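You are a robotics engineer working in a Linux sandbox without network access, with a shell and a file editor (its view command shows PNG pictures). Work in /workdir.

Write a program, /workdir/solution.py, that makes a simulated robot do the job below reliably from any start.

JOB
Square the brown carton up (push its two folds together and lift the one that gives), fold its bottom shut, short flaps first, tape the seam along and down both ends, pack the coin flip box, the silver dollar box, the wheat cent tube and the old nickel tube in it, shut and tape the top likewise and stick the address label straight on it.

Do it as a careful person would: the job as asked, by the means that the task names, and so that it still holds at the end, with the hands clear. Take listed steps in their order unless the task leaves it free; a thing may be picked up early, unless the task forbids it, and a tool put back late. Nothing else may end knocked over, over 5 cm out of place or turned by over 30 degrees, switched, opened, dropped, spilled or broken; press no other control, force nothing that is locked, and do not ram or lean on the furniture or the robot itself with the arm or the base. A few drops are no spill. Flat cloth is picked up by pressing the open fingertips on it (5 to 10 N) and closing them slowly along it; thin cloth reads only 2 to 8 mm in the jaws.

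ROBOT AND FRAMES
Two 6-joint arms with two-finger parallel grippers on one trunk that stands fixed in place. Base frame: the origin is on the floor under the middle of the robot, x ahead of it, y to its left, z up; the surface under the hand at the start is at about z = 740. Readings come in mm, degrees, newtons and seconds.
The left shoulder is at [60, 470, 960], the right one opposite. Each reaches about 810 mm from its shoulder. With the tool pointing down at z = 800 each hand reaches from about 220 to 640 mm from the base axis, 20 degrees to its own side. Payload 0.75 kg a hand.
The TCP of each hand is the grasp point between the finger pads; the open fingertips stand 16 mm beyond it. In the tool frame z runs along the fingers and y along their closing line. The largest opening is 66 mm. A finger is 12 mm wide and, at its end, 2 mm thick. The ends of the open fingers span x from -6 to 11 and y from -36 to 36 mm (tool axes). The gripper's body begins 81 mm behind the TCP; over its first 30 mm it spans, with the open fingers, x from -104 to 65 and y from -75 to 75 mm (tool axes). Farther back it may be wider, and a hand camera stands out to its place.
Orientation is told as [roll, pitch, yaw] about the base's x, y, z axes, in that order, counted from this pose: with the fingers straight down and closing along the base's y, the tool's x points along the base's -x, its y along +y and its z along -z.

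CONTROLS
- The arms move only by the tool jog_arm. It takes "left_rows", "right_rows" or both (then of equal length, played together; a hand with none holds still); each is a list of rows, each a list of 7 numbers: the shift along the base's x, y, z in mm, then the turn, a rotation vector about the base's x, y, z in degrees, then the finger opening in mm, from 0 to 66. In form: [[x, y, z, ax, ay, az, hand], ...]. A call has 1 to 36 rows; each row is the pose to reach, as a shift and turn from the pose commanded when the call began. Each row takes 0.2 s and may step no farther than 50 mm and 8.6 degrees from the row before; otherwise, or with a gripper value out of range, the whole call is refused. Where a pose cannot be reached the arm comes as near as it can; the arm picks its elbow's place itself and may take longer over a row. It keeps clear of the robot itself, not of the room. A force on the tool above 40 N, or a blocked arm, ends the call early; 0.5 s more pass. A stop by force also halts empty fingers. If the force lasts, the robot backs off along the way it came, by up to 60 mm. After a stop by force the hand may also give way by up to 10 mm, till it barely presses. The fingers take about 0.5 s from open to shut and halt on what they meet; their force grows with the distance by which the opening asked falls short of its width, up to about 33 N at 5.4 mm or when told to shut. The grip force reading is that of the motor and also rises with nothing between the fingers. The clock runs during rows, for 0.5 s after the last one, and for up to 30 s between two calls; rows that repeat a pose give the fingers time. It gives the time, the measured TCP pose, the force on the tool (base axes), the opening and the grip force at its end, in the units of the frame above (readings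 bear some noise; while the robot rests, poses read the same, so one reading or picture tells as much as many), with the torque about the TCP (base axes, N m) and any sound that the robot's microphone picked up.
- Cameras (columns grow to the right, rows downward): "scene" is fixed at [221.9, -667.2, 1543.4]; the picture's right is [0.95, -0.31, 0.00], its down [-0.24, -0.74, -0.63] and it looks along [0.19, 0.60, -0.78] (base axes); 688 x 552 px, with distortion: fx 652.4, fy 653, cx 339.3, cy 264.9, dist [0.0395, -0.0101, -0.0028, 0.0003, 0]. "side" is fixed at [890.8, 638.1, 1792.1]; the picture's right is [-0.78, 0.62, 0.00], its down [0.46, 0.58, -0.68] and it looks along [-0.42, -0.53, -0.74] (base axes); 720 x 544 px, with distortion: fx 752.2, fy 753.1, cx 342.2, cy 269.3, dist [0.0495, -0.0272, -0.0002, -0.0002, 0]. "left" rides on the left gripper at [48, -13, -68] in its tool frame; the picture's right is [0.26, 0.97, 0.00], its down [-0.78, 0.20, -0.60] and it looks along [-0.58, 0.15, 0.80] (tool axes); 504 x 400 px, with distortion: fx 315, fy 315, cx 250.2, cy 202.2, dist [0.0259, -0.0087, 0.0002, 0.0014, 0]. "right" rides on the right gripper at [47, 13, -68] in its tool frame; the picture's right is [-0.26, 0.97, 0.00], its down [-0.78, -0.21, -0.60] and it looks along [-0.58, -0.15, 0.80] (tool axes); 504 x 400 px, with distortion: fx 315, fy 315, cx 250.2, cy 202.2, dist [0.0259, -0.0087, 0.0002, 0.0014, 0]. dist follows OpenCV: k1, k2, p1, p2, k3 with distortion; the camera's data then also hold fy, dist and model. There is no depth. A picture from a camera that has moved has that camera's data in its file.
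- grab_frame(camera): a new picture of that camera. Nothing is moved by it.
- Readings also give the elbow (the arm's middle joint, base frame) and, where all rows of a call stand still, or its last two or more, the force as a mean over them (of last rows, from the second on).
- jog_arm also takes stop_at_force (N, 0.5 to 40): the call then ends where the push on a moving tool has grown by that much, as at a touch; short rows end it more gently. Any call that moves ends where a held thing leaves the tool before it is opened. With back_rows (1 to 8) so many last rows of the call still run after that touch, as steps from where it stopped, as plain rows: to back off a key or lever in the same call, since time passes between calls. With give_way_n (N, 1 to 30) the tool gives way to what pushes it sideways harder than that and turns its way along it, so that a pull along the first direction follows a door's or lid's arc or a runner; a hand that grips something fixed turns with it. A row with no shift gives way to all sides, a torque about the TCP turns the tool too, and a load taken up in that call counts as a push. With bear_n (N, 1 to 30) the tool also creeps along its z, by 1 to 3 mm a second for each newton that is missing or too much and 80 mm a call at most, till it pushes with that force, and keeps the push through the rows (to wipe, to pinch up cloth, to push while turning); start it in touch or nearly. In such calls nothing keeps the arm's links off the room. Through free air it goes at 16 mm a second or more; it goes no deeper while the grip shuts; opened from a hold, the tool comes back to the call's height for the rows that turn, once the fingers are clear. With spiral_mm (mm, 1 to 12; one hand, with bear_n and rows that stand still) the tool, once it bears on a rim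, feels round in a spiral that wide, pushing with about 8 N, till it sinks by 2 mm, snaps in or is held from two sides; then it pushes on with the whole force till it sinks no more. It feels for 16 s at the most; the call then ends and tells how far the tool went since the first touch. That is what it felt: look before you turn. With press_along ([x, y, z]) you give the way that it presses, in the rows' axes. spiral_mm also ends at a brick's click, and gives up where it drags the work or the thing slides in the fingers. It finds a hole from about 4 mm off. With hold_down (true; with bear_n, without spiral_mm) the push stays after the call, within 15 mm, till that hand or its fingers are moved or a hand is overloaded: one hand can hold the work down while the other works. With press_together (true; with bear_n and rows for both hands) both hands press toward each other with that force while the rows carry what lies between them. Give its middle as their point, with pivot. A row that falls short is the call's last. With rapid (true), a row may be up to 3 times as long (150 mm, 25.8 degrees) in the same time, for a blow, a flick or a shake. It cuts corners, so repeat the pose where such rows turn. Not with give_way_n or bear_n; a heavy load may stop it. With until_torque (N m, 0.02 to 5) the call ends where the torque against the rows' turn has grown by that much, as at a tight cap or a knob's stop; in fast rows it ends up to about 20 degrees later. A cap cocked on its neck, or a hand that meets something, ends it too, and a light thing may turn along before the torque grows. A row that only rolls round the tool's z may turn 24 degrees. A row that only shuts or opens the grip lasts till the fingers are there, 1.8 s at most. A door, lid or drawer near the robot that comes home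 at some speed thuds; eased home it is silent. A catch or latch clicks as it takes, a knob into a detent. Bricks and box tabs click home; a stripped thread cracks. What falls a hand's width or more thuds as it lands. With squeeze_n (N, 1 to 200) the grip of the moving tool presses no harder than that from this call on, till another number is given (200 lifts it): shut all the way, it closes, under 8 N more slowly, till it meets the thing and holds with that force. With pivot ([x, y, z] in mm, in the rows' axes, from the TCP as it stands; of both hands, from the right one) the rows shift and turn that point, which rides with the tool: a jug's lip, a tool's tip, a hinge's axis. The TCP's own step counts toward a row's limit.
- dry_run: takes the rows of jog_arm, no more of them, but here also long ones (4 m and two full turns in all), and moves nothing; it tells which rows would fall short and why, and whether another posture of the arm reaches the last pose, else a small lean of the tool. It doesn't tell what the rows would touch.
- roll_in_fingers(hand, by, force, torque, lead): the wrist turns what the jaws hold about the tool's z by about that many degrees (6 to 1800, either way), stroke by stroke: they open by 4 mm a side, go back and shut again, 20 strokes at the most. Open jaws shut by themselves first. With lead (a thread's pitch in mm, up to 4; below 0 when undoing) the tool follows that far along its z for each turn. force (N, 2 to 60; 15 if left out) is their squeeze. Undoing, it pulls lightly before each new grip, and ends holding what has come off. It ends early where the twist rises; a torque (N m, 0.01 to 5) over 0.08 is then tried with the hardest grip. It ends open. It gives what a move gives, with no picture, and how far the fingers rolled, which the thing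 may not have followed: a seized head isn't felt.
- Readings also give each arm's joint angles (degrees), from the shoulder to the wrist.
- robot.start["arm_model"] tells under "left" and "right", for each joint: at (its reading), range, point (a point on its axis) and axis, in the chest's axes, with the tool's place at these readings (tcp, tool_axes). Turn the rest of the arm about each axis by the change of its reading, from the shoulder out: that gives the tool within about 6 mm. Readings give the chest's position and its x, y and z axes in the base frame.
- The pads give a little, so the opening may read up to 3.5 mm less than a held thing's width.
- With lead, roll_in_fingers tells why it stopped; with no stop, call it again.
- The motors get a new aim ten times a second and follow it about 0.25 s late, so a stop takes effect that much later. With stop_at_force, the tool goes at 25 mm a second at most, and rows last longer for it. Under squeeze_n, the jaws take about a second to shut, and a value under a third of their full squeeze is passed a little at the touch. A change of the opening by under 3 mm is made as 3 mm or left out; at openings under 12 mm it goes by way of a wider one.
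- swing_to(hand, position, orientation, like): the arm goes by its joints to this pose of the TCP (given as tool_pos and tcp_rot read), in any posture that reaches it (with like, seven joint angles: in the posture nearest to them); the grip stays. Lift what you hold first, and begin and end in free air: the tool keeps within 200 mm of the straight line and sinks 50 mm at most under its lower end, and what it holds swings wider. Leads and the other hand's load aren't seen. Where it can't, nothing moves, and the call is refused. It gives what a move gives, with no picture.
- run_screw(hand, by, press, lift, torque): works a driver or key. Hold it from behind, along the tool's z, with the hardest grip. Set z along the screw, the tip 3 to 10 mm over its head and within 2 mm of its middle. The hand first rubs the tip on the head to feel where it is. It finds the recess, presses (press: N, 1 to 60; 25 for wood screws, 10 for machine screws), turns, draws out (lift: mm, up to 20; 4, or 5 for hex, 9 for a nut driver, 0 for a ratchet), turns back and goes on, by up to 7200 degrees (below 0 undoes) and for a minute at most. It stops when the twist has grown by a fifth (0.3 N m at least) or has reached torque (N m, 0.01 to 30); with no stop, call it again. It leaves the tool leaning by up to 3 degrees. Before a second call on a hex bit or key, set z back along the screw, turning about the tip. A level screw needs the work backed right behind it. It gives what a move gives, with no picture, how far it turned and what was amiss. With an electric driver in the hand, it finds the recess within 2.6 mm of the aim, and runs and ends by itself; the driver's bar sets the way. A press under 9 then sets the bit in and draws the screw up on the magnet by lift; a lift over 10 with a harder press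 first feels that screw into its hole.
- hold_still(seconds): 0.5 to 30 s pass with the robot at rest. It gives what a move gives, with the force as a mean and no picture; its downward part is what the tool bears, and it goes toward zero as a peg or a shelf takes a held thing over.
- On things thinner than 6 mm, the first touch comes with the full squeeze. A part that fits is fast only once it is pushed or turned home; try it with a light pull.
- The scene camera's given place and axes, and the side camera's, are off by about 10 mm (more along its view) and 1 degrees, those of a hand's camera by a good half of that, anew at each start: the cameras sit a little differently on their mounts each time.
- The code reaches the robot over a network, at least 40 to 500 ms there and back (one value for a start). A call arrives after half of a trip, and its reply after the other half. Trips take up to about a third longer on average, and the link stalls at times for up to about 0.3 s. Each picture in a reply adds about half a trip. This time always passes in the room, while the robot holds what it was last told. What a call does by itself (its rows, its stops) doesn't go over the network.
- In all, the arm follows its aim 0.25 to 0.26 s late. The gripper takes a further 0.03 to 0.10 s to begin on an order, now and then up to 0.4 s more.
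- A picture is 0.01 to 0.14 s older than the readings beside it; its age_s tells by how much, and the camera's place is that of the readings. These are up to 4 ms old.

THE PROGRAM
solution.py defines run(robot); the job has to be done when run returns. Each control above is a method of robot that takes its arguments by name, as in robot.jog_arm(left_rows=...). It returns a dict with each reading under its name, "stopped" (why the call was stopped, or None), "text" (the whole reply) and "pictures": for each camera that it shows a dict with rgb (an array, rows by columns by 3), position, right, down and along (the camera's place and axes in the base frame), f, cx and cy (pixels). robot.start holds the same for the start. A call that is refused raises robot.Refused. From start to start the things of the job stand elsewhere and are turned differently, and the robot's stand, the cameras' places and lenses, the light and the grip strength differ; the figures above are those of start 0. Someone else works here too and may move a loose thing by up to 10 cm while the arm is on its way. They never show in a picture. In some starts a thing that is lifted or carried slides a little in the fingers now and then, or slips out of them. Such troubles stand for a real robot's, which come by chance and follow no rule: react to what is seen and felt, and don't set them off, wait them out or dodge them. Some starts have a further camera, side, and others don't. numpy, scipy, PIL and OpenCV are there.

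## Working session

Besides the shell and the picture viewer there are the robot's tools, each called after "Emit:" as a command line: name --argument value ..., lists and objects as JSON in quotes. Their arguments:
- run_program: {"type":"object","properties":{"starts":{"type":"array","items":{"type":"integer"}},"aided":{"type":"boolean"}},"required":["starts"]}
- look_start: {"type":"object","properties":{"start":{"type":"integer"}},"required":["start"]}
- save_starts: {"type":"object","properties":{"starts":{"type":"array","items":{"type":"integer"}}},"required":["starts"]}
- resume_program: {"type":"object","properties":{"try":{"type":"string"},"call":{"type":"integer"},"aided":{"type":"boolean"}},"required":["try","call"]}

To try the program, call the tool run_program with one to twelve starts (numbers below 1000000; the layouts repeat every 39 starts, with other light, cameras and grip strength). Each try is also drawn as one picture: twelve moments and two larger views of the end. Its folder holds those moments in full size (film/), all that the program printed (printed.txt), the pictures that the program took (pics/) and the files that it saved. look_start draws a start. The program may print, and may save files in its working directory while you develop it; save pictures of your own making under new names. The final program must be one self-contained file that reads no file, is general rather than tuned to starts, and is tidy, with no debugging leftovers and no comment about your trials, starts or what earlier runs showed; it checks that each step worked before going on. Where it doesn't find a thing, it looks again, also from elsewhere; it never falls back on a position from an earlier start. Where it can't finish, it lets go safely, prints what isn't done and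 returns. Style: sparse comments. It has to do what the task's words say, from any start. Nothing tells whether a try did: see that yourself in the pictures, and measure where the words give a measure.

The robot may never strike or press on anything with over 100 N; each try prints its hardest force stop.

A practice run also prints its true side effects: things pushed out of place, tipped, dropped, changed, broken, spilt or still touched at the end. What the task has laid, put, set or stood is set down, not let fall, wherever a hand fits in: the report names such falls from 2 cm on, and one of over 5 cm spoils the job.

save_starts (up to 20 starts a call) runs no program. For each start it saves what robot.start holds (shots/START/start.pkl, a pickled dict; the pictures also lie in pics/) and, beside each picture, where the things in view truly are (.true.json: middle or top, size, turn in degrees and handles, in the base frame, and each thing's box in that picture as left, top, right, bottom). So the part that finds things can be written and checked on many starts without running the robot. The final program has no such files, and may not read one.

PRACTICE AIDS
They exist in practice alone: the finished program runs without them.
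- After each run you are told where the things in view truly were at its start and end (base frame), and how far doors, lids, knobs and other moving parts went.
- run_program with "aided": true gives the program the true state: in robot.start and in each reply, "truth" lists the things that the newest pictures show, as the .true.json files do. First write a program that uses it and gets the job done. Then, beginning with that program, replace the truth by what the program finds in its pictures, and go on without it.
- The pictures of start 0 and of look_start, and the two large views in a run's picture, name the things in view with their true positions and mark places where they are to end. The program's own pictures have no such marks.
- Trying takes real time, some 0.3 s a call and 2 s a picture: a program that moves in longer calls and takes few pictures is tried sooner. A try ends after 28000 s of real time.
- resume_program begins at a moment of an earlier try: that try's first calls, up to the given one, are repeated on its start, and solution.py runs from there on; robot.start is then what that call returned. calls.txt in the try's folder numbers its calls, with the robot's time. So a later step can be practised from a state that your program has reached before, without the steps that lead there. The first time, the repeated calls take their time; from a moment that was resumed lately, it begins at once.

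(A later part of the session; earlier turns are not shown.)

```bash
cd /workdir && cat src/g_job.py | head -c 29000
```

```text
# ---------------------------------------------------------------- the job

class Job(Finder):
    def __init__(self, robot):
        super().__init__(robot)
        self.place = self.gun_home = None
        self.taken = {}  # for each arm: what it holds, the way to put that back, and its weight
        self.style = None  # of the left hand's grasp on a good
        self.twist = 0  # of the label in the fingers
        self.doubts = []

    def approach(self, arm, way):
        """Goes through free air to a pose, and has its opening on arrival."""
        self.travel(arm, way)
        self.move(arm, way._replace(push=NONE))

    def lift(self, *arms, by=80):
        self.move_both({arm: [shifted(arm.way, by * Z, push=NONE)] for arm in arms})

    def back_off(self, *arms):
        """Takes the hands off whatever they touch, and brings the commands back in step with the arms."""
        for arm in arms or self.arms:
            if arm.idle:
                continue
            with suppress(Failed):
                if not len(arm.held):
                    self.grip(arm, max(arm.width, min(OPEN, arm.opening + 14)), squeeze_n=200)
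            for away in (60 * Z - 30 * arm.way.R[:, 2], 50 * Z, -40 * arm.way.R[:, 2]):
                with suppress(Failed):
                    self.move(arm, shifted(arm.way, away, push=NONE))
                    break
            with suppress(Failed):
                self.swing(arm, arm.goal)
            arm.idle = not len(arm.held)
        for arm in arms or self.arms:
            with suppress(Failed):
                if arm.idle and not len(arm.held):
                    self.park(arm)
                    self.grip(arm, OPEN)
                    arm.idle = True

    def attempt(self, step, *arguments, tries=3, arms=(), then=None):
        """Tries a step until it comes off; after a failure the arms back off, and then something else may be done."""
        for count in range(1, tries + 1):
            try:
                if count > 1 and then:
                    then()
                return step(*arguments)
            except Failed as trouble:
                say('  TROUBLE', step.__name__, trouble)
                if count == tries:
                    raise
                self.back_off(*arms)

    def hold(self, arm, name, way, balls, weight):
        arm.held, arm.grasped = balls, arm.opening
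        self.taken[arm] = name, way, weight
        self.things.pop(name, None)

    def set_down(self, arm, pose=None, way=None):
        """Sets what a hand holds down with a pose, or where it was taken from."""
        name, back, weight = self.taken[arm]
        if name == 'gun':
            return self.lay_gun()
        way = way or back
        self.travel(arm, shifted(way, 90 * Z))
        self.move(arm, shifted(way, 22 * Z, width=0, push=weight), rest=0)
        self.move(arm, shifted(way, Z, width=0), step=8, rest=2)
        arm.held = NOTHING
        if name in self.places:
            self.put(name, self.places[name] if pose is None else pose)
        self.grip(arm, way.width)
        self.lift(arm, by=95)

    def let_go(self):
        self.back_off()
        for arm in self.arms:
            with suppress(Failed):
                if len(arm.held):
                    self.set_down(arm)
                self.park(arm)

    def pinch(self, arm, ways, least=1.2, most=6):
        self.approach(arm, ways[0])
        if ways[1:-1]:
            self.move(arm, *ways[1:-1])
        self.settle(arm)
        self.move(arm, ways[-1], step=15)
        if not least < self.grip(arm, 0) < most:
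            self.move(arm, *ways[::-1])
            raise Failed('the flap is not between the fingers')

    # ------------------------------------------------------------ squaring

    def slide_sheet(self):
        """Draws the flat carton under the right fingertips to where both hands reach its folds."""
        for _ in range(4):
            pose = self.places['carton']
            shift = level(self.squaring_place(pose, self.place)[0] - pose)
            if not shift.any():
                return
            point = level(pose, TABLE + 12) + 50 * heading(pose[2])
            ways = dragging_ways(point, shift, azimuth_of(point - self.right.shoulder), 8)
            self.approach(self.right, ways[0])
            if self.sleeve[3]:
                self.move(self.right, *ways[1:], step=12)
                self.sleeve[:2] += shift[:2]
                self.see_carton()
                continue
            if self.still_there('carton', self.right):
                self.move(self.right, *ways[1:], step=12)
                self.locate('carton')
            self.note_flat()

    def beside_folds(self, lean, up, press=0):
        pose = self.places['carton']
        return {arm: [touch(level(pose, TABLE + up) + out * heading(pose[2]), R, 0, -press * Z, leading_tip(R))]
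                for arm, out, R in ((self.left, -195, leaning(*lean)), (self.right, 199, leaning(pose[2] + 180, 20)))}

    def buckle(self, lean, up):
        """Pushes the folds together, the right fingertip so far up; tells where the crease is that the right fold rose about."""
        left, right, pose = self.left, self.right, self.places['carton']
        a = heading(pose[2])
        self.move_both(self.beside_folds(lean, 4), step=8)
        self.move_both(self.beside_folds(lean, 3, 6), rest=2)
        z0 = right.tip[2]
        fold = level(pose, right.tip[2] + up) + 185 * a
        self.move(right, *[touch(fold + out * a + over * Z, right.way.R, 0, -push * a)
                           for out, over, push in ((12, 2, 0), (4, 0, 0), (-12, 0, 2))], step=5)
        say('  buckle', np.round(vec(*lean) - (pose[2], 0, 0)), up, 'real %.1f' % (right.tip[2] - z0), end=' ')
        crease = right.tip - 150 * a - 5 * Z
        runs = opening_ways(left.way.p + left.way.R @ leading_tip(left.way.R), crease, pose[2], lean)
        self.move_both({arm: run[:6] for arm, run in zip(self.arms, runs)}, step=10)
        say('  opened', right.tip - crease, left.tip - (left.way.p + left.way.R @ leading_tip(left.way.R)))
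        if norm(right.pose[0] - right.way.p) < 20:
            return crease
        self.move_both({left: [runs[0][0]._replace(push=-8 * Z)], right: [shifted(runs[1][0], 3 * Z, push=-2 * a)]}, step=12)

    def open_sheet(self):
        """Pushes the two folds together until the right one rises, and lifts that one on."""
        if self.sleeve[3] < 25:
            self.slide_sheet()
        lean = self.squaring(self.places['carton'])[0]
        for arm, ways in self.beside_folds(lean, 90).items():
            self.approach(arm, ways[0])
        if not self.sleeve[3]:
            self.expect('carton', *self.arms)
        self.move_both(self.beside_folds(lean, 20))
        for up in (4, 3, 5):
            crease = self.buckle(lean, up)
            if crease is not None:
                break
        else:
            raise Failed('neither fold gives')
        azimuth = self.places['carton'][2]
        runs = opening_ways(self.left.tip, crease, azimuth, lean)
        self.move_both({arm: run[6:14] for arm, run in zip(self.arms, runs)}, step=12, rest=5)
        self.move_both({arm: run[14:] for arm, run in zip(self.arms, runs)}, step=12)
        self.sleeve = np.r_[(crease - 110 * heading(azimuth))[:2], azimuth, 90]
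        self.see_carton()

    def carry_by_flap(self, reach, carry):
        self.park(self.left)
        self.pinch(self.right, reach)
        self.move(self.right, *carry[:-1], step=15, turn=4)
        self.move(self.right, carry[-1], step=8)
        self.grip(self.right, 40)
        self.lift(self.right)

    def stand_up(self):
        box = upright_flaps(self.place, UPSIDE_DOWN)
        self.carry_by_flap(*standing_ways(self.sleeve, box, self.standing_up(self.sleeve, self.place)[0]))
        self.see_box(box.sheared(180 - self.sleeve[3]))

    def square_up(self):
        def go_on():
            if not self.box and self.sleeve[3] < 70:
                self.open_sheet()
                if self.sleeve[3] < 70:
                    raise Failed('the carton does not stay square')
            if not self.box:
                self.stand_up()

        self.place = self.work_place()[0]
        self.note_flat()
        self.attempt(go_on, tries=7, then=lambda: self.see_carton(stands=self.sleeve[3] >= 70))

    # ------------------------------------------------------------ closing

    def carry_box(self, ways, *arguments):
        """Clasps the carton where it stands, and ends those ways at the work place."""
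        runs = self.clasping(ways(self.box, *arguments), ways(upright_flaps(self.place, self.box.height), *arguments))
        for arm, run in runs.items():
            self.approach(arm, run[0])
        self.move_both({arm: run[1:2] for arm, run in runs.items()})
        self.move_both({arm: run[2:] for arm, run in runs.items()}, step=9)
        self.move_both({arm: [arm.way._replace(width=OPEN)] for arm in self.arms}, rest=2)

    def shift_box(self):
        """Brings the carton back to the work place if it stands too far from it; one with no flap down cannot be clasped."""
        if not self.out_of_place():
            return
        if self.box.height > UPRIGHT and max(self.box.pose[4:]) < 42:
            self.carry_by_flap(*self.lifting(self.box, self.place))
        else:
            self.carry_box(sliding_ways)
        self.see_box(Box(np.r_[self.place, self.box.pose[3:]], self.box.height))

    def drag_box(self):
        """Draws the taped carton back to the work place under the right fingertips, if it stands far from it."""
        for _ in range(3):
            shift = level(self.place - self.box.pose[:3])
            if norm(shift) < 30:
                return
            point = self.box.at(0, 0, 2) - 25 * unit(shift)
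            ways = dragging_ways(point, shift, azimuth_of(point - self.right.shoulder), 14)
            self.approach(self.right, ways[0])
            self.move(self.right, *ways[1:], step=12)
            self.see_box(Box(self.box.pose + np.r_[shift, [0] * 5], self.box.height), taped=True)

    def bent(self, flap, angle):
        """The carton as it should be with one flap at a new angle."""
        pose = self.box.pose.copy()
        pose[4 + ('left', 'right', 'near', 'far').index(flap)] = angle
        return Box(pose, self.box.height)

    def fold_short_flap(self, name):
        """A skewed carton would jam the flap, so the left hand first holds it while the right one sets it square."""
        left, right, box = self.left, self.right, self.box
        skewed = name == 'right' and box.height > UPRIGHT and abs(box.shear - 90) > 3.5
        hold = [shifted(way, 10 * Z) for way in near_flap_ways(box)[0]]
        if skewed:
            self.pinch(left, hold)
        self.pinch(right, short_fold_ways(box, getattr(box, name))[0])
        if skewed:
            self.box = box = box.sheared(90)
            self.move(right, short_fold_ways(box, box.right)[0][1]._replace(width=0), step=6, turn=3)
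            self.move(left, hold[1], hold[1], *hold[::-1])
        self.move(right, *short_fold_ways(box, getattr(box, name))[1], step=12)
        self.see_box(self.bent(name, 70))

    def crease_short_flap(self, name):
        straddle, squeeze, release = crease_ways(self.box, getattr(self.box, name))
        self.approach(self.right, straddle[0])
        self.move(self.right, *straddle[1:], step=15)
        with suppress(Failed):
            self.move(self.right, *squeeze, rest=20, squeeze_n=12)
        self.move(self.right, *release, step=15, squeeze_n=200)
        self.see_box(self.bent(name, 90))

    def out_of_place(self):
        off = self.box.pose[:3] - self.place
        planned = min(self.closing_eases(upright_flaps(self.place, self.box.height)))
        return norm(off * (1, 1, 2)) > 10 and min(self.closing_eases(self.box)) < min(0.3, planned - 0.1)

    def shut_short_flaps(self):
        for _ in range(7):
            self.shift_box()
            name = 'right' if self.box.right.angle < max(42, self.box.left.angle) else 'left'
            angle = getattr(self.box, name).angle
            if angle > 74:
                return
            (self.fold_short_flap if angle < 42 else self.crease_short_flap)(name)
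        if min(self.box.pose[4:6]) < 45:
            raise Failed('the short flaps do not stay down')

    def shut_long_flaps(self):
        """Ends with the left hand holding both long flaps down."""
        self.shift_box()
        left, right, box = self.left, self.right, self.box
        pinch, bend, meet, release, press = near_flap_ways(box)
        self.park(right)
        self.pinch(left, pinch)
        self.move(left, *bend, rest=2)
        self.approach(right, meet[0])
        self.move(right, *meet[1:], rest=2)
        self.move(left, *release)
        self.move(right, *press, rest=2)
        pinch, bend = far_flap_ways(box)
        self.pinch(left, pinch)
        self.move(left, *bend, rest=2)
        self.lift(right, by=100)
        self.grip(right, OPEN)
        self.see_box(shut(box), [right])
        if min(self.box.pose[6:]) < 72:
            raise Failed('a long flap stands open')

    def hold_seam(self):
        self.shift_box()
        hold = far_flap_ways(self.box)[1][-1]
        self.approach(self.left, shifted(hold, 70 * Z))
        self.move(self.left, shifted(hold, 10 * Z, push=NONE), hold, step=15, rest=2)

    def look_again(self):
        self.see_box(self.box)

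    # ------------------------------------------------------------ taping

    def take_gun(self):
        right, face = self.right, self.places['gun'][3]
        carry = CARRIES[face]
        self.approach(right, shifted(self.gun_ways(self.places['gun'], carry)[0], 130 * Z))
        moved = not self.still_there('gun', right)
        if self.gun_home is None or moved and 'gun' not in self.fallen:
            self.gun_home = self.places['gun']
        if moved:
            raise Failed('the tape gun has been moved')
        way, lifting = self.gun_ways(self.places['gun'], carry)
        self.move(right, shifted(way, 50 * Z), way, rest=2)
        self.settle(right)
        if abs(self.grip(right, 0, squeeze_n=11) - 22.5) > 4:
            self.move(right, way, shifted(way, 130 * Z), squeeze_n=200)
            raise Failed('the tape gun is not between the fingers')
        self.hold(right, 'gun', way, gun_balls(gun_grip(vec(carry.along, carry.dip))) * (1, face, 1, 1), GUN_WEIGHT)
        self.move(right, *lifting[:-1], step=12, rest=2)
        self.grip(right, 0, squeeze_n=carry.squeeze)
        self.move(right, lifting[-1]._replace(push=GUN_WEIGHT), step=15, rest=0)
        self.travel(right, carry.posture)

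    def lay_gun(self):
        right, carry = self.right, CARRIES[self.places['gun'][3]]
        way, lifting = self.gun_ways(self.gun_home, carry, carry.turn)
        self.travel(right, carry.posture)
        self.travel(right, lifting[-1])
        self.move(right, *lifting[-2::-1], step=15, rest=2)
        right.held = NOTHING
        self.put('gun', self.gun_home)
        self.move(right, way, way, way, shifted(way, 130 * Z), rest=2, squeeze_n=200)

    def put_gun_back(self):
        """Lays the gun where it belongs, from the hand or from wherever it has fallen."""
        right, home = self.right, self.gun_home
        if 'gun' not in self.things and not len(right.held):
            self.fallen.add('gun')
            self.places['gun'] = np.r_[right.pose[0][:2], home[2:]]
            self.locate('gun')
        for _ in range(3):
            if len(right.held):
                self.lay_gun()
                self.still_there('gun', right)
            off = self.places['gun'] - home
            if norm(off[:2]) < 25 and abs(wrap(off[2])) < 18 and not off[3]:
                return self.fallen.discard('gun')
            self.fallen.add('gun')
            self.take_gun()
        self.lay_gun()

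    def run_tape(self, grip, first_strip):
        """Tells whether the strip was heard to run unbroken from end to end."""
        def roll(ways, feeling=NONE):
            """Later ways are shifted by as much as the roller, at the end of these, is off along the way that it feels."""
            self.move(right, *[shifted(way, shift) for way in ways], step=6, turn=3, rest=3)
            (p, R), roller = right.pose, (ROLLER - grip.p) @ grip.R
            say('  heard', self.heard.count('rip'), self.heard.count('snap'), (p + R @ roller - right.way.p - right.way.R @ roller) @ about(2, box.azimuth), end=' ')
            shift[:] += np.clip((p + R @ roller - right.way.p - right.way.R @ roller) @ feeling, -10, 10) * feeling

        left, right, box, shift = self.left, self.right, self.box, np.zeros(3)
        start, press, climb, first, second, down, cut, away = self.taping(box, grip)
        self.move(right, *start, rest=2)
        self.heard = ''
        roll(press, box.along)
        roll(climb, Z)
        roll(first)
        if first_strip and self.heard.count('rip') < 3:
            raise Failed('the tape does not take')
        self.move(left, *self.side_hold(box, left.way), step=12, rest=2)
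        shift[:2] = 0
        roll(second, box.along)
        roll(down)
        unbroken = 'snap' not in self.heard
        roll(cut)
        self.move(right, *away, step=18)
        return unbroken

    def present_gun(self):
        """Fetches the gun to the right end of the seam, and tells how it sits in the hand."""
        if 'gun' not in self.things or self.places['gun'][3] < 0:
            self.put_gun_back()
        self.take_gun()
        self.approach(self.right, tape_ways(self.box, DIPPED)[0][0])
        found = self.see_gun()
        if found.match < 22 or not (-25 < found.pose[0] < 12 and abs(found.pose[1] - GUN_DIP) < 12):
            raise Failed('the tape gun sits askew in the fingers')
        return gun_grip(found.pose)

    def tape(self, first_strip):
        """Lays a strip over the seam that the left hand holds, and tells whether it ran unbroken."""
        left, right = self.arms
        grip = self.attempt(self.present_gun, tries=6, arms=[right])
        try:
            unbroken = self.run_tape(grip, first_strip)
        except Failed as trouble:
            say('  TROUBLE', trouble)
            unbroken = False
            self.back_off(right)
        self.move(left, left.way._replace(push=NONE), shifted(left.way, 60 * Z + 20 * self.box.along, width=OPEN, push=NONE))
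        left.idle = True
        self.attempt(self.put_gun_back, tries=5, arms=[right])
        return unbroken

    def close(self):
        """Shuts the flaps and tapes them, over again where the tape has gaps."""
        self.attempt(self.shut_short_flaps, tries=4, then=self.look_again)
        held = False
        for _ in range(5):
            self.attempt(self.hold_seam if held else self.shut_long_flaps, tries=4, then=self.look_again)
            unbroken = self.tape(not held)
            shares = self.tape_shares() if held or self.heard.count('rip') >= 3 else (0, 0, 0)
            if (unbroken or held) and min(shares) > 0.7 and shares[1] > 0.9:
                return
            if shares[1] <= 0.5:
                self.see_box(shut(self.box))
            held = min(self.box.pose[6:]) > 72
        if not held:
            raise Failed('the tape does not hold the flaps')
        self.doubts.append('the tape may have gaps')

    def flip(self):
        if self.quarters == 2:
            return
        if self.quarters == 0:
            self.drag_box()
        self.carry_box(flip_ways, self.quarters)
        self.see_roll()
        if self.quarters != 2:
            raise Failed('the carton has not turned over')

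    def turn_over(self):
        self.attempt(self.flip, tries=5, then=self.see_roll)

    # ------------------------------------------------------------ packing

    def take_good(self, arm, name, style):
        def grasp(up=0):
            pose = self.places[name]
            turn = wrap(pose[2] - azimuth, 90 if abs(pose[4] - pose[5]) < 3 else 180)
            return shifted(good_grasp(pose, azimuth + turn, *style), up * Z)

        azimuth = self.grasp(arm, name, self.places[name], style)[0]
        self.approach(arm, hovering(grasp()))
        self.expect(name, arm)
        self.move(arm, grasp(60), grasp(34), step=15, rest=2)
        self.expect(name, arm)
        pose, way = self.places[name], grasp()
        self.move(arm, grasp(34), grasp(34), way, step=8, rest=2)
        self.settle(arm)
        if abs(self.grip(arm, 0) - pose[5] + 1) > 3.5:
            self.move(arm, way, grasp(60), hovering(way), rest=2)
            self.fallen.add(name)
            self.expect(name, arm)
            raise Failed(f'the {name} is not between the fingers')
        middle = level(pose, pose[3] + pose[6] / 2)
        self.hold(arm, name, way, np.array([np.r_[(middle + s * heading(pose[2]) - way.p) @ way.R, pose[5] * 0.6]
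                                            for s in (pose[4] - pose[5]) * vec(-.5, 0, .5)]), Z)
        self.move(arm, shifted(way, 90 * Z, width=0, push=Z))

    def hand_over(self, name):
        """The left hand sets a good down where the right one reaches it."""
        left = self.left
        if not len(left.held):
            self.take_good(left, name, self.style)
        pose = self.handover_place(name, self.style)[0]
        self.set_down(left, pose, good_grasp(pose, self.grasp(left, name, pose, self.style)[0], *self.style))
        left.idle = True

    def over_carton(self, way):
        return shifted(way, (TABLE + 225 - way.p[2]) * Z)

    def lower_in(self, name, along, base):
        right, size = self.right, self.places[name][4:]
        way = packing_way(self.box, size, along, base)
        self.travel(right, self.over_carton(way), rest=1)
        self.check_box()
        self.move(right, self.over_carton(way), shifted(way, 30 * Z))
        self.move(right, way, step=10, rest=2)
        right.held = NOTHING
        self.grip(right, min(OPEN, size[1] + 9))
        self.move(right, self.over_carton(way)._replace(width=None, push=NONE), rest=2)

    def strayed(self, name):
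        """Whether a good that has left the hand lies outside the carton."""
        if self.seen_inside(name):
            return False
        self.fallen.add(name)
        try:
            self.locate(name)
        except Failed:
            self.doubts.append(f'the {name} is not to be seen in the carton')
            return False
        if not self.behind_carton(*[level(self.places[name], TABLE + up) for up in (20, 200)]):
            return True
        del self.things[name]
        return False

    def pack_good(self, name, along, base):
        left, right = self.arms
        if name not in self.things and not len(left.held) and not len(right.held) and not self.strayed(name):
            return
        try:
            if not len(right.held):
                if not len(left.held):
                    self.style = self.fetching(name)
                if self.style:
                    right.idle = True
                    self.hand_over(name)
                self.take_good(right, name, PACKING_STYLE)
            self.lower_in(name, along, base)
        except Slipped:
            self.places[name][:2] = (left if right.idle else right).pose[0][:2]
            raise
        if not self.seen_inside(name):
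            raise Failed(f'the {name} is not seen in the carton')

    def make_ready(self):
        self.look_again()
        if self.out_of_place():
            for arm in self.arms:
                if len(arm.held):
                    self.set_down(arm)
            self.shift_box()

    def pack(self):
        self.attempt(self.shift_box, then=self.look_again)
        for name, along, under in PACKING:
            self.attempt(self.pack_good, name, along, self.places[under][6] if under else 0, tries=7, then=self.make_ready)
        self.grip(self.right, OPEN)
        self.see_box(self.box)

    # ------------------------------------------------------------ labelling

    def take_label(self):
        left, self.twist = self.left, self.peeling()
        self.approach(left, peeling_ways(self.places['feeder'], self.twist)[0][0])
        self.expect('feeder', left)
        _, reach, pinch, peel = peeling_ways(self.places['feeder'], self.twist)
        self.move(left, *reach, step=12, rest=2)
        self.move(left, *pinch, rest=3)
        self.move(left, *peel, step=6, rest=3)
        if self.label_on_feeder():
            raise Failed('the label has stayed on the feeder')
        self.hold(left, 'label', reach[-1], np.array([(0, -30, 55, 40)]), NONE)

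    def dab(self, alongs, across):
        self.approach(self.right, shifted(dab_ways(self.box, alongs[0], across)[0], 50 * Z))
        for along in alongs:
            ways = dab_ways(self.box, along, across)
            self.move(self.right, *ways, step=15, rest=2)
            self.move(self.right, ways[0], rest=0)
        self.lift(self.right)

    def lay_label(self):
        """The left hand lays the label down, and lets go of it once the right one holds its far end."""
        if not len(self.left.held):
            return
        self.drag_box()
        left, right, box = self.left, self.right, self.box
        ways = labelling_ways(box, self.labelling(box, self.twist)[0], self.twist)
        self.park(right)
        self.travel(left, ways[0], rest=3)
        self.check_box(right, taped=True)
        self.move(left, *ways[1:5], step=5, rest=2)
        left.held = NOTHING
        dab = dab_ways(box, -38, LABEL_ACROSS)
        self.approach(right, shifted(dab[0], 80 * Z))
        self.move(right, *dab, step=12, rest=2)
        self.move(left, ways[5], rest=2)
        self.move(left, *ways[6:], step=6)
        self.move(right, dab[0])

    def label(self):
        self.park(self.right)
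        self.attempt(self.take_label, tries=4, arms=[self.left])
        self.attempt(self.lay_label, then=lambda: self.see_box(self.box, [self.right], taped=True))
        place = vec(0, LABEL_ACROSS, 0)
        for alongs in ((-15, 8, 28, 48), (-48, -24, 0, 24, 48)):
            self.park(self.left)
            self.attempt(self.dab, place[0] + vec(*alongs), place[1])
            self.move_both({arm: [arm.way._replace(width=OPEN)] for arm in self.arms})
            seen = self.see_label()
            if seen is not None and norm(seen[:2] - place[:2]) < 12:
                break
            place = place if seen is None else seen
        if seen is None or abs(seen[2]) > 8:
            raise Failed('the label does not lie flat and straight on the carton')

    def steps(self):
        return [('finding the things', self.survey), ('squaring the carton up', self.square_up),
                ('shutting and taping the bottom', self.close), ('turning the carton over', self.turn_over),
                ('packing the goods', self.pack), ('shutting and taping the top', self.close),
                ('sticking the label on', self.label), ('clearing the hands', self.park)]


def run(robot):
    job = Job(robot)
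    steps = job.steps()
    for i, (_, step) in enumerate(steps):
        try:
            step()
        except Failed as trouble:
            job.let_go()
            print(f'Stopped, as {trouble}. Not done:', ', '.join(words for words, _ in steps[i:]))
            break
    for doubt in job.doubts:
        print(f'Not confirmed: {doubt}')
```

```bash
cd /workdir && cat src/f_job.py
```

```text
# ---------------------------------------------------------------- finding things

SURVEY = {
    'left': ((-43, -27, 137, -70, 31, 95), (-20, 28, 82, -64, 74, 41), (-2, 30, 80, -59, 74, 63),
             (-4, 18, 71, -65, 62, -85), (-7, -21, 107, -46, 89, -43), (-58, 17, 93, 68, 52, -57),
             (-61, -3, 121, 37, 72, -8), (-58, 5, 89, 50, 60, 118), (-55, 7, 92, 45, 29, 127)),
    'right': ((47, 20, 85, -39, 86, 30), (61, 18, 78, -37, 96, 37), (0, 20, 66, 35, 87, 52),
              (-14, -15, 105, 0, 100, 0), (27, 14, 90, -29, 25, -85), (-3, 28, 81, 67, 90, -40),
              (-28, -6, 120, 25, 100, -33), (3, -33, 142, 61, 46, -101))}

# A thing's shape, the lowest and highest x, y and azimuth to try, the steps between, the least match, and its size
# (for the gun: 1 as it should lie, -1 overturned).
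Sought = namedtuple('Sought', 'shape low high step least size', defaults=[()])
SOUGHT = {'table edge': Sought(lying(TABLE_EDGE), (100, 0, -8), (400, 0, 8), (4, 1, .5), 15),
          'leaflet': Sought(lying(LEAFLET), (480, -520, -40), (860, 150, 40), (12, 16, 4), 20),
          'carton': Sought(lying(FLAT), (280, -460, -140), (660, 60, -40), (10, 10, 4), 7),
          'gun': Sought(lying(GUN, 769), (180, -820, -70), (660, -250, 100), (14, 14, 10), 15, [1]),
          'feeder': Sought(lying(FEEDER), (400, -120, -70), (780, 420, 70), (10, 10, 10), 15),
          'board': Sought(lying(BOARD), (230, -80, 0), (600, 460, 172), (14, 14, 8), 10)}
FALLEN = {name: [Sought(lying(part), (180, -330, 0, 745), (640, 500, 340, 745), (12, 12, 20, 4), 14, size)
                 for size, part in faces(*GOODS[name])] for name in GOODS}
SOUGHT.update({name: ways[0]._replace(low=(180, -180, 0, 745), high=(640, 500, 160, 745)) for name, ways in FALLEN.items()})
FALLEN['gun'] = [SOUGHT['gun']._replace(shape=shape, low=(180, -820, -180), high=(720, -100, 170), size=[face])
                 for shape, face in ((lying(GUN, 769), 1), (lying(overturned_gun(), 765), -1))]


class Finder(Planner):
    def __init__(self, robot):
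        super().__init__(robot)
        self.fixed_cameras = [name for name in robot.start['pictures'] if name not in ('left', 'right')]
        self.fixes, self.woods, self.excuses = {}, {}, {}
        self.fallen = set()
        self.sleeve = self.box = None
        self.quarters = 0  # turns that the carton has made since its bottom was taped

    def picture(self, name):
        return self.corrected(View(name, self.call('grab_frame', camera=name)['pictures'][name], self))

    def corrected(self, view):
        view.eye, view.axes = view.placed(self.fixes.get(view.name, np.zeros(12)))
        view.wood = self.woods.get(view.name, view.wood)
        return view

    def pictures(self, *arms):
        return [self.picture(name) for name in [arm.name for arm in arms] + self.fixed_cameras]

    def survey(self):
        """Shows the table to the cameras from many sides, calibrates arms and cameras by it and finds the things."""
        self.things['unseen'] = [block(vec(600, 0, TABLE), 0, (800, 1800, 100))]
        self.put('leaflet', vec(560, -200, 0))
        self.things['leaflet'] = [b._replace(half=b.half + 240 * Y) for b in self.things['leaflet']]
        for arm in self.arms:
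            self.swing(arm, arm.goal + vec(0, -2, 1, 0, 0, 0))
        self.park()
        views = self.pictures(*self.arms)
        for arm in self.arms:
            for posture in SURVEY[arm.name]:
                self.travel(arm, vec(*posture), rest=2)
                views.append(self.picture(arm.name))
            views += self.pictures()
            self.park(arm)
        tracks = feature_tracks(views)
        known, tops = self.calibrate(views, tracks), []
        for name, height in (('feeder', 815), ('coin flip box', 788), ('silver dollar box', 774)):
            found = self.seek(name, known)
            tops += [level(found.pose, height)] * int(found.match > SOUGHT[name].least)
        known = self.calibrate(views, tracks, tops)
        for arm in self.arms:
            arm.offset = self.fixes[arm.name][:6]
            arm.goal = arm.goal + arm.offset
        missing = [name for name in SOUGHT if not self.recognise(name, known)]
        for view in views:
            if view.name in self.fixed_cameras and view.name not in self.fixes:
                self.align(view, [name for name in SOUGHT if name not in missing])
        for name in missing:
            self.locate(name, near=False)
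        del self.things['unseen']

    def calibrate(self, views, tracks, tops=()):
        """Corrects the views, and tells those of the cameras that could be calibrated."""
        self.fixes = calibrate(views, tracks, tops)
        if 'left' not in self.fixes or 'right' not in self.fixes:
            raise Failed('a hand camera could not be calibrated')
        table = lattice(range(350, 600, 10), range(-600, 300, 10), [TABLE])
        for name in {view.name for view in views}:
            own = [self.corrected(view) for view in views if view.name == name]
            self.woods[name] = np.median(np.vstack([v.rgb[v.pixels(table)][v.clear[v.pixels(table)] > 0] for v in own]), 0)
        for view in views:
            self.corrected(view).cache = {key: view.cache[key] for key in view.cache if not isinstance(key, tuple)}
        return [view for view in views if view.name in self.fixes]

    def align(self, view, names):
        """Calibrates a fixed camera by things that the others have found, or else does without it."""
        parts = [part for name in names for part in SOUGHT[name].shape(self.places[name][None, :len(SOUGHT[name].step)])]
        centre, shifts = vec(450, -100, TABLE), range(-45, 46, 5)
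        shape = displaced(parts, centre)
        found = search([view], shape, lattice(shifts, shifts, [0], [0], [0], range(-2, 3)), (3, 3, 5, .5, .5, .5))
        found = search([view], shape, found.pose[None], (2, 2, 3, .3, .3, .3), keep=1)
        say('  aligned', view.name, found)
        if found.match < LEAST_MATCH:
            return self.fixed_cameras.remove(view.name)
        eye = centre + turned(found.pose[3:]) @ (view.eye + found.pose[:3] - centre)
        self.fixes[view.name] = np.r_[np.zeros(6), eye - view.eye, found.pose[3:]]

    def behind_carton(self, point, eye):
        return self.gaps(np.linspace(point, eye, 50), [name for name in self.things if name != 'carton']).min() < 0

    def seek(self, name, views, reach=None):
        found = []
        if reach and name in GOODS:
            views = [view for view in views if not self.behind_carton(level(self.places[name], TABLE + 25), view.eye)]
        for shape, low, high, step, _, size in FALLEN[name] if name in self.fallen else [SOUGHT[name]]:
            low, high, step = np.array([low, high, step], float)
            grids = [(low, high, step)]
            if reach:
                last = self.places[name][:len(step)]
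                low[:2], high[:2] = last[:2] - reach, last[:2] + reach
                grids.append((last - step, last + step, step / 3))
            best = max((search(views, shape, lattice(*map(np.arange, low, high + step / 2, step)), 0.6 * step)
                        for low, high, step in grids), key=lambda f: f.score)
            found.append(best._replace(pose=np.r_[best.pose, size]))
        return max(found, key=lambda f: f.match)

    def recognise(self, name, views, reach=None):
        found = self.seek(name, views, reach)
        if found.match < SOUGHT[name].least or name in GOODS and not shows(views, name, top_of(found.pose)):
            return False
        self.put(name, found.pose)
        return True

    def view_from(self, arm, target, turn=0, distance=380, dip=52):
        """A picture of a point by a hand's camera, from the side of its own shoulder or turned from there."""
        facing = azimuth_of(target - arm.shoulder) + turn

        def way(choice):
            return looking(arm, target, distance + choice[2], facing + choice[0], choice[1])

        def parts(choice):
            yield self.ease(arm, [way(choice)], ignore=(), fingers=True, held=arm.held)
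            yield self.room(arm, arm.solve(*way(choice)[:2])[None], arm.width)[0] / 30 if slack(arm.solve(*way(choice)[:2])) > 0 else -1

        choice, ease = cheapest(lattice(range(-40, 41, 10), dip + vec(-17, -7, 3, 13), (0, 60, 120)), parts,
                                lambda c: abs(c[0]) / 100 + abs(c[1] - dip) / 100 + c[2] / 400)
        if ease <= 0:
            return []
        if abs(arm.solve(*way(choice)[:2]) - arm.goal).max() > 12 or not arm.idle:
            arm.width = arm.width if len(arm.held) else OPEN
            self.travel(arm, way(choice), rest=2)
        arm.idle = True
        return [self.picture(arm.name)]

    def looks(self, target, arms, distance=380, right_turn=0):
        """Views of a point, more and from further sides each time that they are asked for."""
        views = []
        for turns, farther in (((-22, 22), 0), ((50, -50), 100), ((0, 75), 200)):
            for arm in arms:
                for turn in turns[len(arms) - 1:]:
                    views += self.view_from(arm, target, turn * arm.side + right_turn * (arm is self.right),
                                            distance + farther + 150 * (arm is not arms[-1]))
            views += self.pictures()
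            yield views

    def locate(self, name, near=True):
        sought = SOUGHT[name]
        target = level(self.places[name] if near else np.mean([sought.low, sought.high], 0), TABLE + 20)
        arm = self.left if target[1] > 0 else self.right
        for i, views in enumerate(self.looks(target, [arm], 420)):
            if self.recognise(name, views, 130 if near and i == 0 else None):
                return self.places[name]
        raise Failed(f'the {name} is not to be seen')

    def unmoved(self, name, before):
        off = self.places[name] - before
        return norm(off[:2]) < 12 and abs(wrap(off[2], 90 if name in GOODS else 360)) < 8 and not off[len(SOUGHT[name].step):].any()

    def still_there(self, name, *arms):
        """Looks from where the hands are, and tells whether a thing lies where it was seen last.

        If not, it is sought from elsewhere; found unmoved, it need not show in the next two such looks."""
        before, excuses = self.places[name], self.excuses.pop(name, 0)
        if (self.recognise(name, self.pictures(*arms), 130) or excuses) and self.unmoved(name, before):
            self.excuses[name] = max(0, excuses - 1)
            return True
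        self.put(name, before)
        self.locate(name)
        self.excuses[name] = 2 * self.unmoved(name, before)
        return False

    def expect(self, name, *arms):
        if not self.still_there(name, *arms):
            raise Failed(f'the {name} has been moved')

    def see_carton(self, stands=False):
        """Finds the carton as it lies, flat or opened, and tells instead whether it stands, if that may be."""
        middle = level(self.sleeve, TABLE + 75)
        self.things['carton'] = [block(level(middle, TABLE), self.sleeve[2], (330, 250, 160))]
        if stands:
            self.things['carton'].append(block(level(self.place, TABLE), 0, (330, 330, 250)))
        for i, views in enumerate(self.looks(middle, self.arms, 430)):
            shifts = np.arange(-50 - 50 * i, 51 + 50 * i, 10)
            found = search(views, sleeve, self.sleeve * (1, 1, 1, 0) + lattice(
                shifts, shifts, range(-12 - 8 * i, 13 + 8 * i, 4), range(2, 125, 6)), (6, 6, 2.5, 4))
            upright = stands and fit_box(views, upright_flaps(self.place, UPSIDE_DOWN), 140, False)
            if upright and upright.match > max(found.match, LEAST_MATCH):
                self.note_box(upright.pose, UPSIDE_DOWN)
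                return
            if found.pose[3] < 6 and self.recognise('carton', views):
                return self.note_flat()
            if found.match > LEAST_MATCH:
                x, y, azimuth, shear = self.sleeve = found.pose
                centre = vec(x, y, TABLE) + 75 * cos(shear) * heading(azimuth)
                self.places['carton'] = np.r_[(vec(x, y, 0) + 75 * heading(azimuth))[:2], azimuth]
                self.things['carton'] = [block(centre, azimuth, (224 + 150 * abs(cos(shear)), 246, 4 + 150 * sin(shear)))]
                return
        raise Failed('the carton is not to be seen')

    def note_flat(self):
        pose = self.places['carton']
        self.sleeve = np.r_[(level(pose) - 75 * heading(pose[2]))[:2], pose[2], 0]

    def note_box(self, pose, height):
        self.box = Box(pose, height)
        self.things['carton'] = [self.box.block]

    def see_gun(self):
        """How the gun sits in the right hand, as the left hand on the seam sees it."""
        found = search([self.picture('left')], held_gun(*self.right.pose), lattice(range(-35, 26, 5), range(10, 76, 2)), (3, 1.2))
        say('  gun in hand', found.pose, found.match)
        return found

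    def see_box(self, expected, arms=None, taped=False):
        """The standing carton, sought round the place where it should be and with the flaps that it should have."""
        self.things['carton'] = [expected.block]
        for i, views in enumerate(self.looks(expected.at(0, 0, -10), arms or self.arms, right_turn=62 * taped)):
            for reach in (40, 130)[i > 0:]:
                found = fit_box(views, expected, reach, taped)
                if found.match > LEAST_MATCH + 3 * (reach == 40) - i:
                    self.note_box(found.pose, expected.height)
                    return views
        raise Failed('the carton is not to be seen')

    def see_roll(self):
        """Finds the carton with its bottom taped, on whichever side it rests."""
        middle = level(self.box.rim, TABLE + 100)
        self.things['carton'] = [block(level(middle, TABLE), self.box.azimuth, (250, 250, 175))]
        grid = self.box.pose[:3] + lattice(range(-130, 131, 10), range(-130, 131, 10), range(-40, 41, 5))
        for views in self.looks(middle, self.arms, 420):
            found = [search(views, rolled(quarters), grid, (6, 6, 3), keep=2) for quarters in range(4)]
            second, best = np.argsort([f.score for f in found])[-2:]
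            if found[best].match > 11 and found[best].score > 1.4 * found[second].score:
                self.quarters, box = best, upright_flaps(found[best].pose, UPRIGHT)
                if best == 2:
                    return self.note_box(fit_box(views, box, 10, False).pose, UPRIGHT)
                return self.note_box(shut(box).pose, UPSIDE_DOWN)
        raise Failed('the carton is not to be seen')

    def check_box(self, *arms, taped=False):
        """Raises if the cameras, from where they are, see the carton elsewhere than before."""
        found = fit_box(self.pictures(*arms), self.box, 120, taped)
        say('  check box', found.pose, found.match)
        if found.match > LEAST_MATCH and norm((found.pose - self.box.pose)[:3] * (1, 1, 2)) > 12:
            self.note_box(found.pose, self.box.height)
            raise Failed('the carton has been moved')

    def tape_shares(self):
        """Looks at the shut carton, and tells how much of the right end, the seam and the left end is taped."""
        views = self.see_box(shut(self.box), taped=True)
        box, shares = self.box, []
        for points, normal, arm in (([box.at(-112, 0, -d) for d in (12, 17, 22, 27)], -box.along, self.right),
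                                    ([box.at(a, 0, 2) for a in range(-100, 101, 10)], Z, None),
                                    ([box.at(112, 0, -d) for d in (12, 17, 22, 27)], box.along, self.left)):
            tint = tape_tint(views, box, np.array(points), normal)
            if arm and np.isnan(tint).any():
                turn = np.clip(wrap(azimuth_of(-normal) - azimuth_of(points[0] - arm.shoulder)), -70, 70)
                tint = tape_tint(views + self.view_from(arm, points[0], turn, 270, 40), box, np.array(points), normal)
            say('  tape', (100 * tint).round())
            shares.append(np.mean(~(tint < 0.09)))
        return shares

    def seen_inside(self, name):
        """Whether the right hand, from above the open carton, sees a good's colour in it."""
        views = self.view_from(self.right, self.box.at(0, 0, -90), dip=80)
        for view in views:
            view.wood = 0.6 * view.wood
        return shows(views, name, self.box.rim + lattice(range(-66, 67, 3), range(-99, 100, 3), [0]) @ about(2, self.box.azimuth - 90).T)

    def label_on_feeder(self):
        """One clear view of the bare feeder settles it, since the lifted label may cover the feeder in others."""
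        pose = self.places['feeder']
        spots = level(pose, TABLE + 75) + lattice(range(-14, 51, 4), range(-30, 31, 4), [0]) @ about(2, pose[2]).T
        white = np.array([view.colour('white', 1)[view.pixels(spots)] for view in self.pictures(self.left)])
        say('  label on feeder', (white > 25).mean(1).round(2), (white < -10).mean(1).round(2))
        return (white > 25).mean(1).max() > 0.3 > (white < -10).mean(1).max()

    def see_label(self):
        """Where the label lies on the carton (along, across and turn), or None unless it lies flat."""
        views, box = self.see_box(self.box, taped=True), self.box
        found = search(views, lying(LABEL, box.height + 3), np.r_[box.pose[:3]] + lattice(
            range(-70, 71, 7), range(-70, 71, 7), range(-40, 41, 8)), (4, 4, 4))
        off = level(found.pose - box.pose[:3])
        say('  label', off @ box.along, off @ box.across, found.pose[2] - box.azimuth, found.match)
        return vec(off @ box.along, off @ box.across, found.pose[2] - box.azimuth) if found.match > 35 else None


LEAST_MATCH = 13


def top_of(pose):
    """Points all over the top of a good."""
    x, y, z = pose[4:]
    return level(pose, pose[3]) + lattice(np.arange(-x / 2, x / 2, 3), np.arange(-y / 2, y / 2, 3), [z]) @ about(2, pose[2]).T


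def shows(views, name, points):
    """Whether a good's own colour is seen at some of these points."""
    say('  shows', name, [np.sum(view.colour(GOODS[name][0], 1)[view.pixels(points)] > 25) for view in views]) if len(views) == 1 else 0
    return any(np.sum(view.colour(GOODS[name][0], 1)[view.pixels(points)] > 25) >= 6 for view in views)


def fit_box(views, expected, reach, taped):
    shape, loose = standing(expected.height, taped), vec(1, 1, 1, 1, *[not taped] * 4)
    shifts = np.arange(-reach, reach + 1, 10)
    shears = (-10, 0, 10) if expected.height > UPRIGHT and not taped else [0]
    grid = expected.pose + lattice(shifts, shifts, shifts / 2, shears, *[[0]] * 4)
    pose = search(views, shape, grid, vec(6, 6, 3, 3, 4, 4, 4, 4) * loose, keep=2).pose
    for i in () if taped else range(4, 8):
        angles = np.arange(-12, 160 if i < 6 else 100, 3)
        scan = np.tile(pose, (len(angles), 1))
        scan[:, i] = angles
        surprise = np.minimum(1, ((angles - expected.pose[i]) / 25) ** 2)
        pose = scan[(scores(views, shape, scan, 2) - 600 * surprise).argmax()]
    return search(views, shape, pose[None], vec(2, 2, 1, 1.5, 2, 2, 2, 2) * loose, keep=1)


def tape_tint(views, box, points, normal):
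    """How much the carton's colour at points of the seam differs from that beside them; nan where unseen."""
    tint = np.full(len(points), np.nan)
    for view in views:
        rows, columns = view.pixels(points[:, None] + vec(-14, -8, 8, 14, -44, -38, 38, 44)[:, None] * box.across)
        colour = np.log(cv2.GaussianBlur(view.rgb, (0, 0), 0.8)[rows, columns] + 10.0)
        seen = view.clear[rows, columns].all(1) & (unit(view.eye - points) @ normal > 0.3)
        change = np.median(colour[:, :4], 1) - np.median(colour[:, 4:], 1)
        tint = np.fmax(tint, np.where(seen & (change[:, 0] > -0.3), norm(change), np.nan))
    return tint
```

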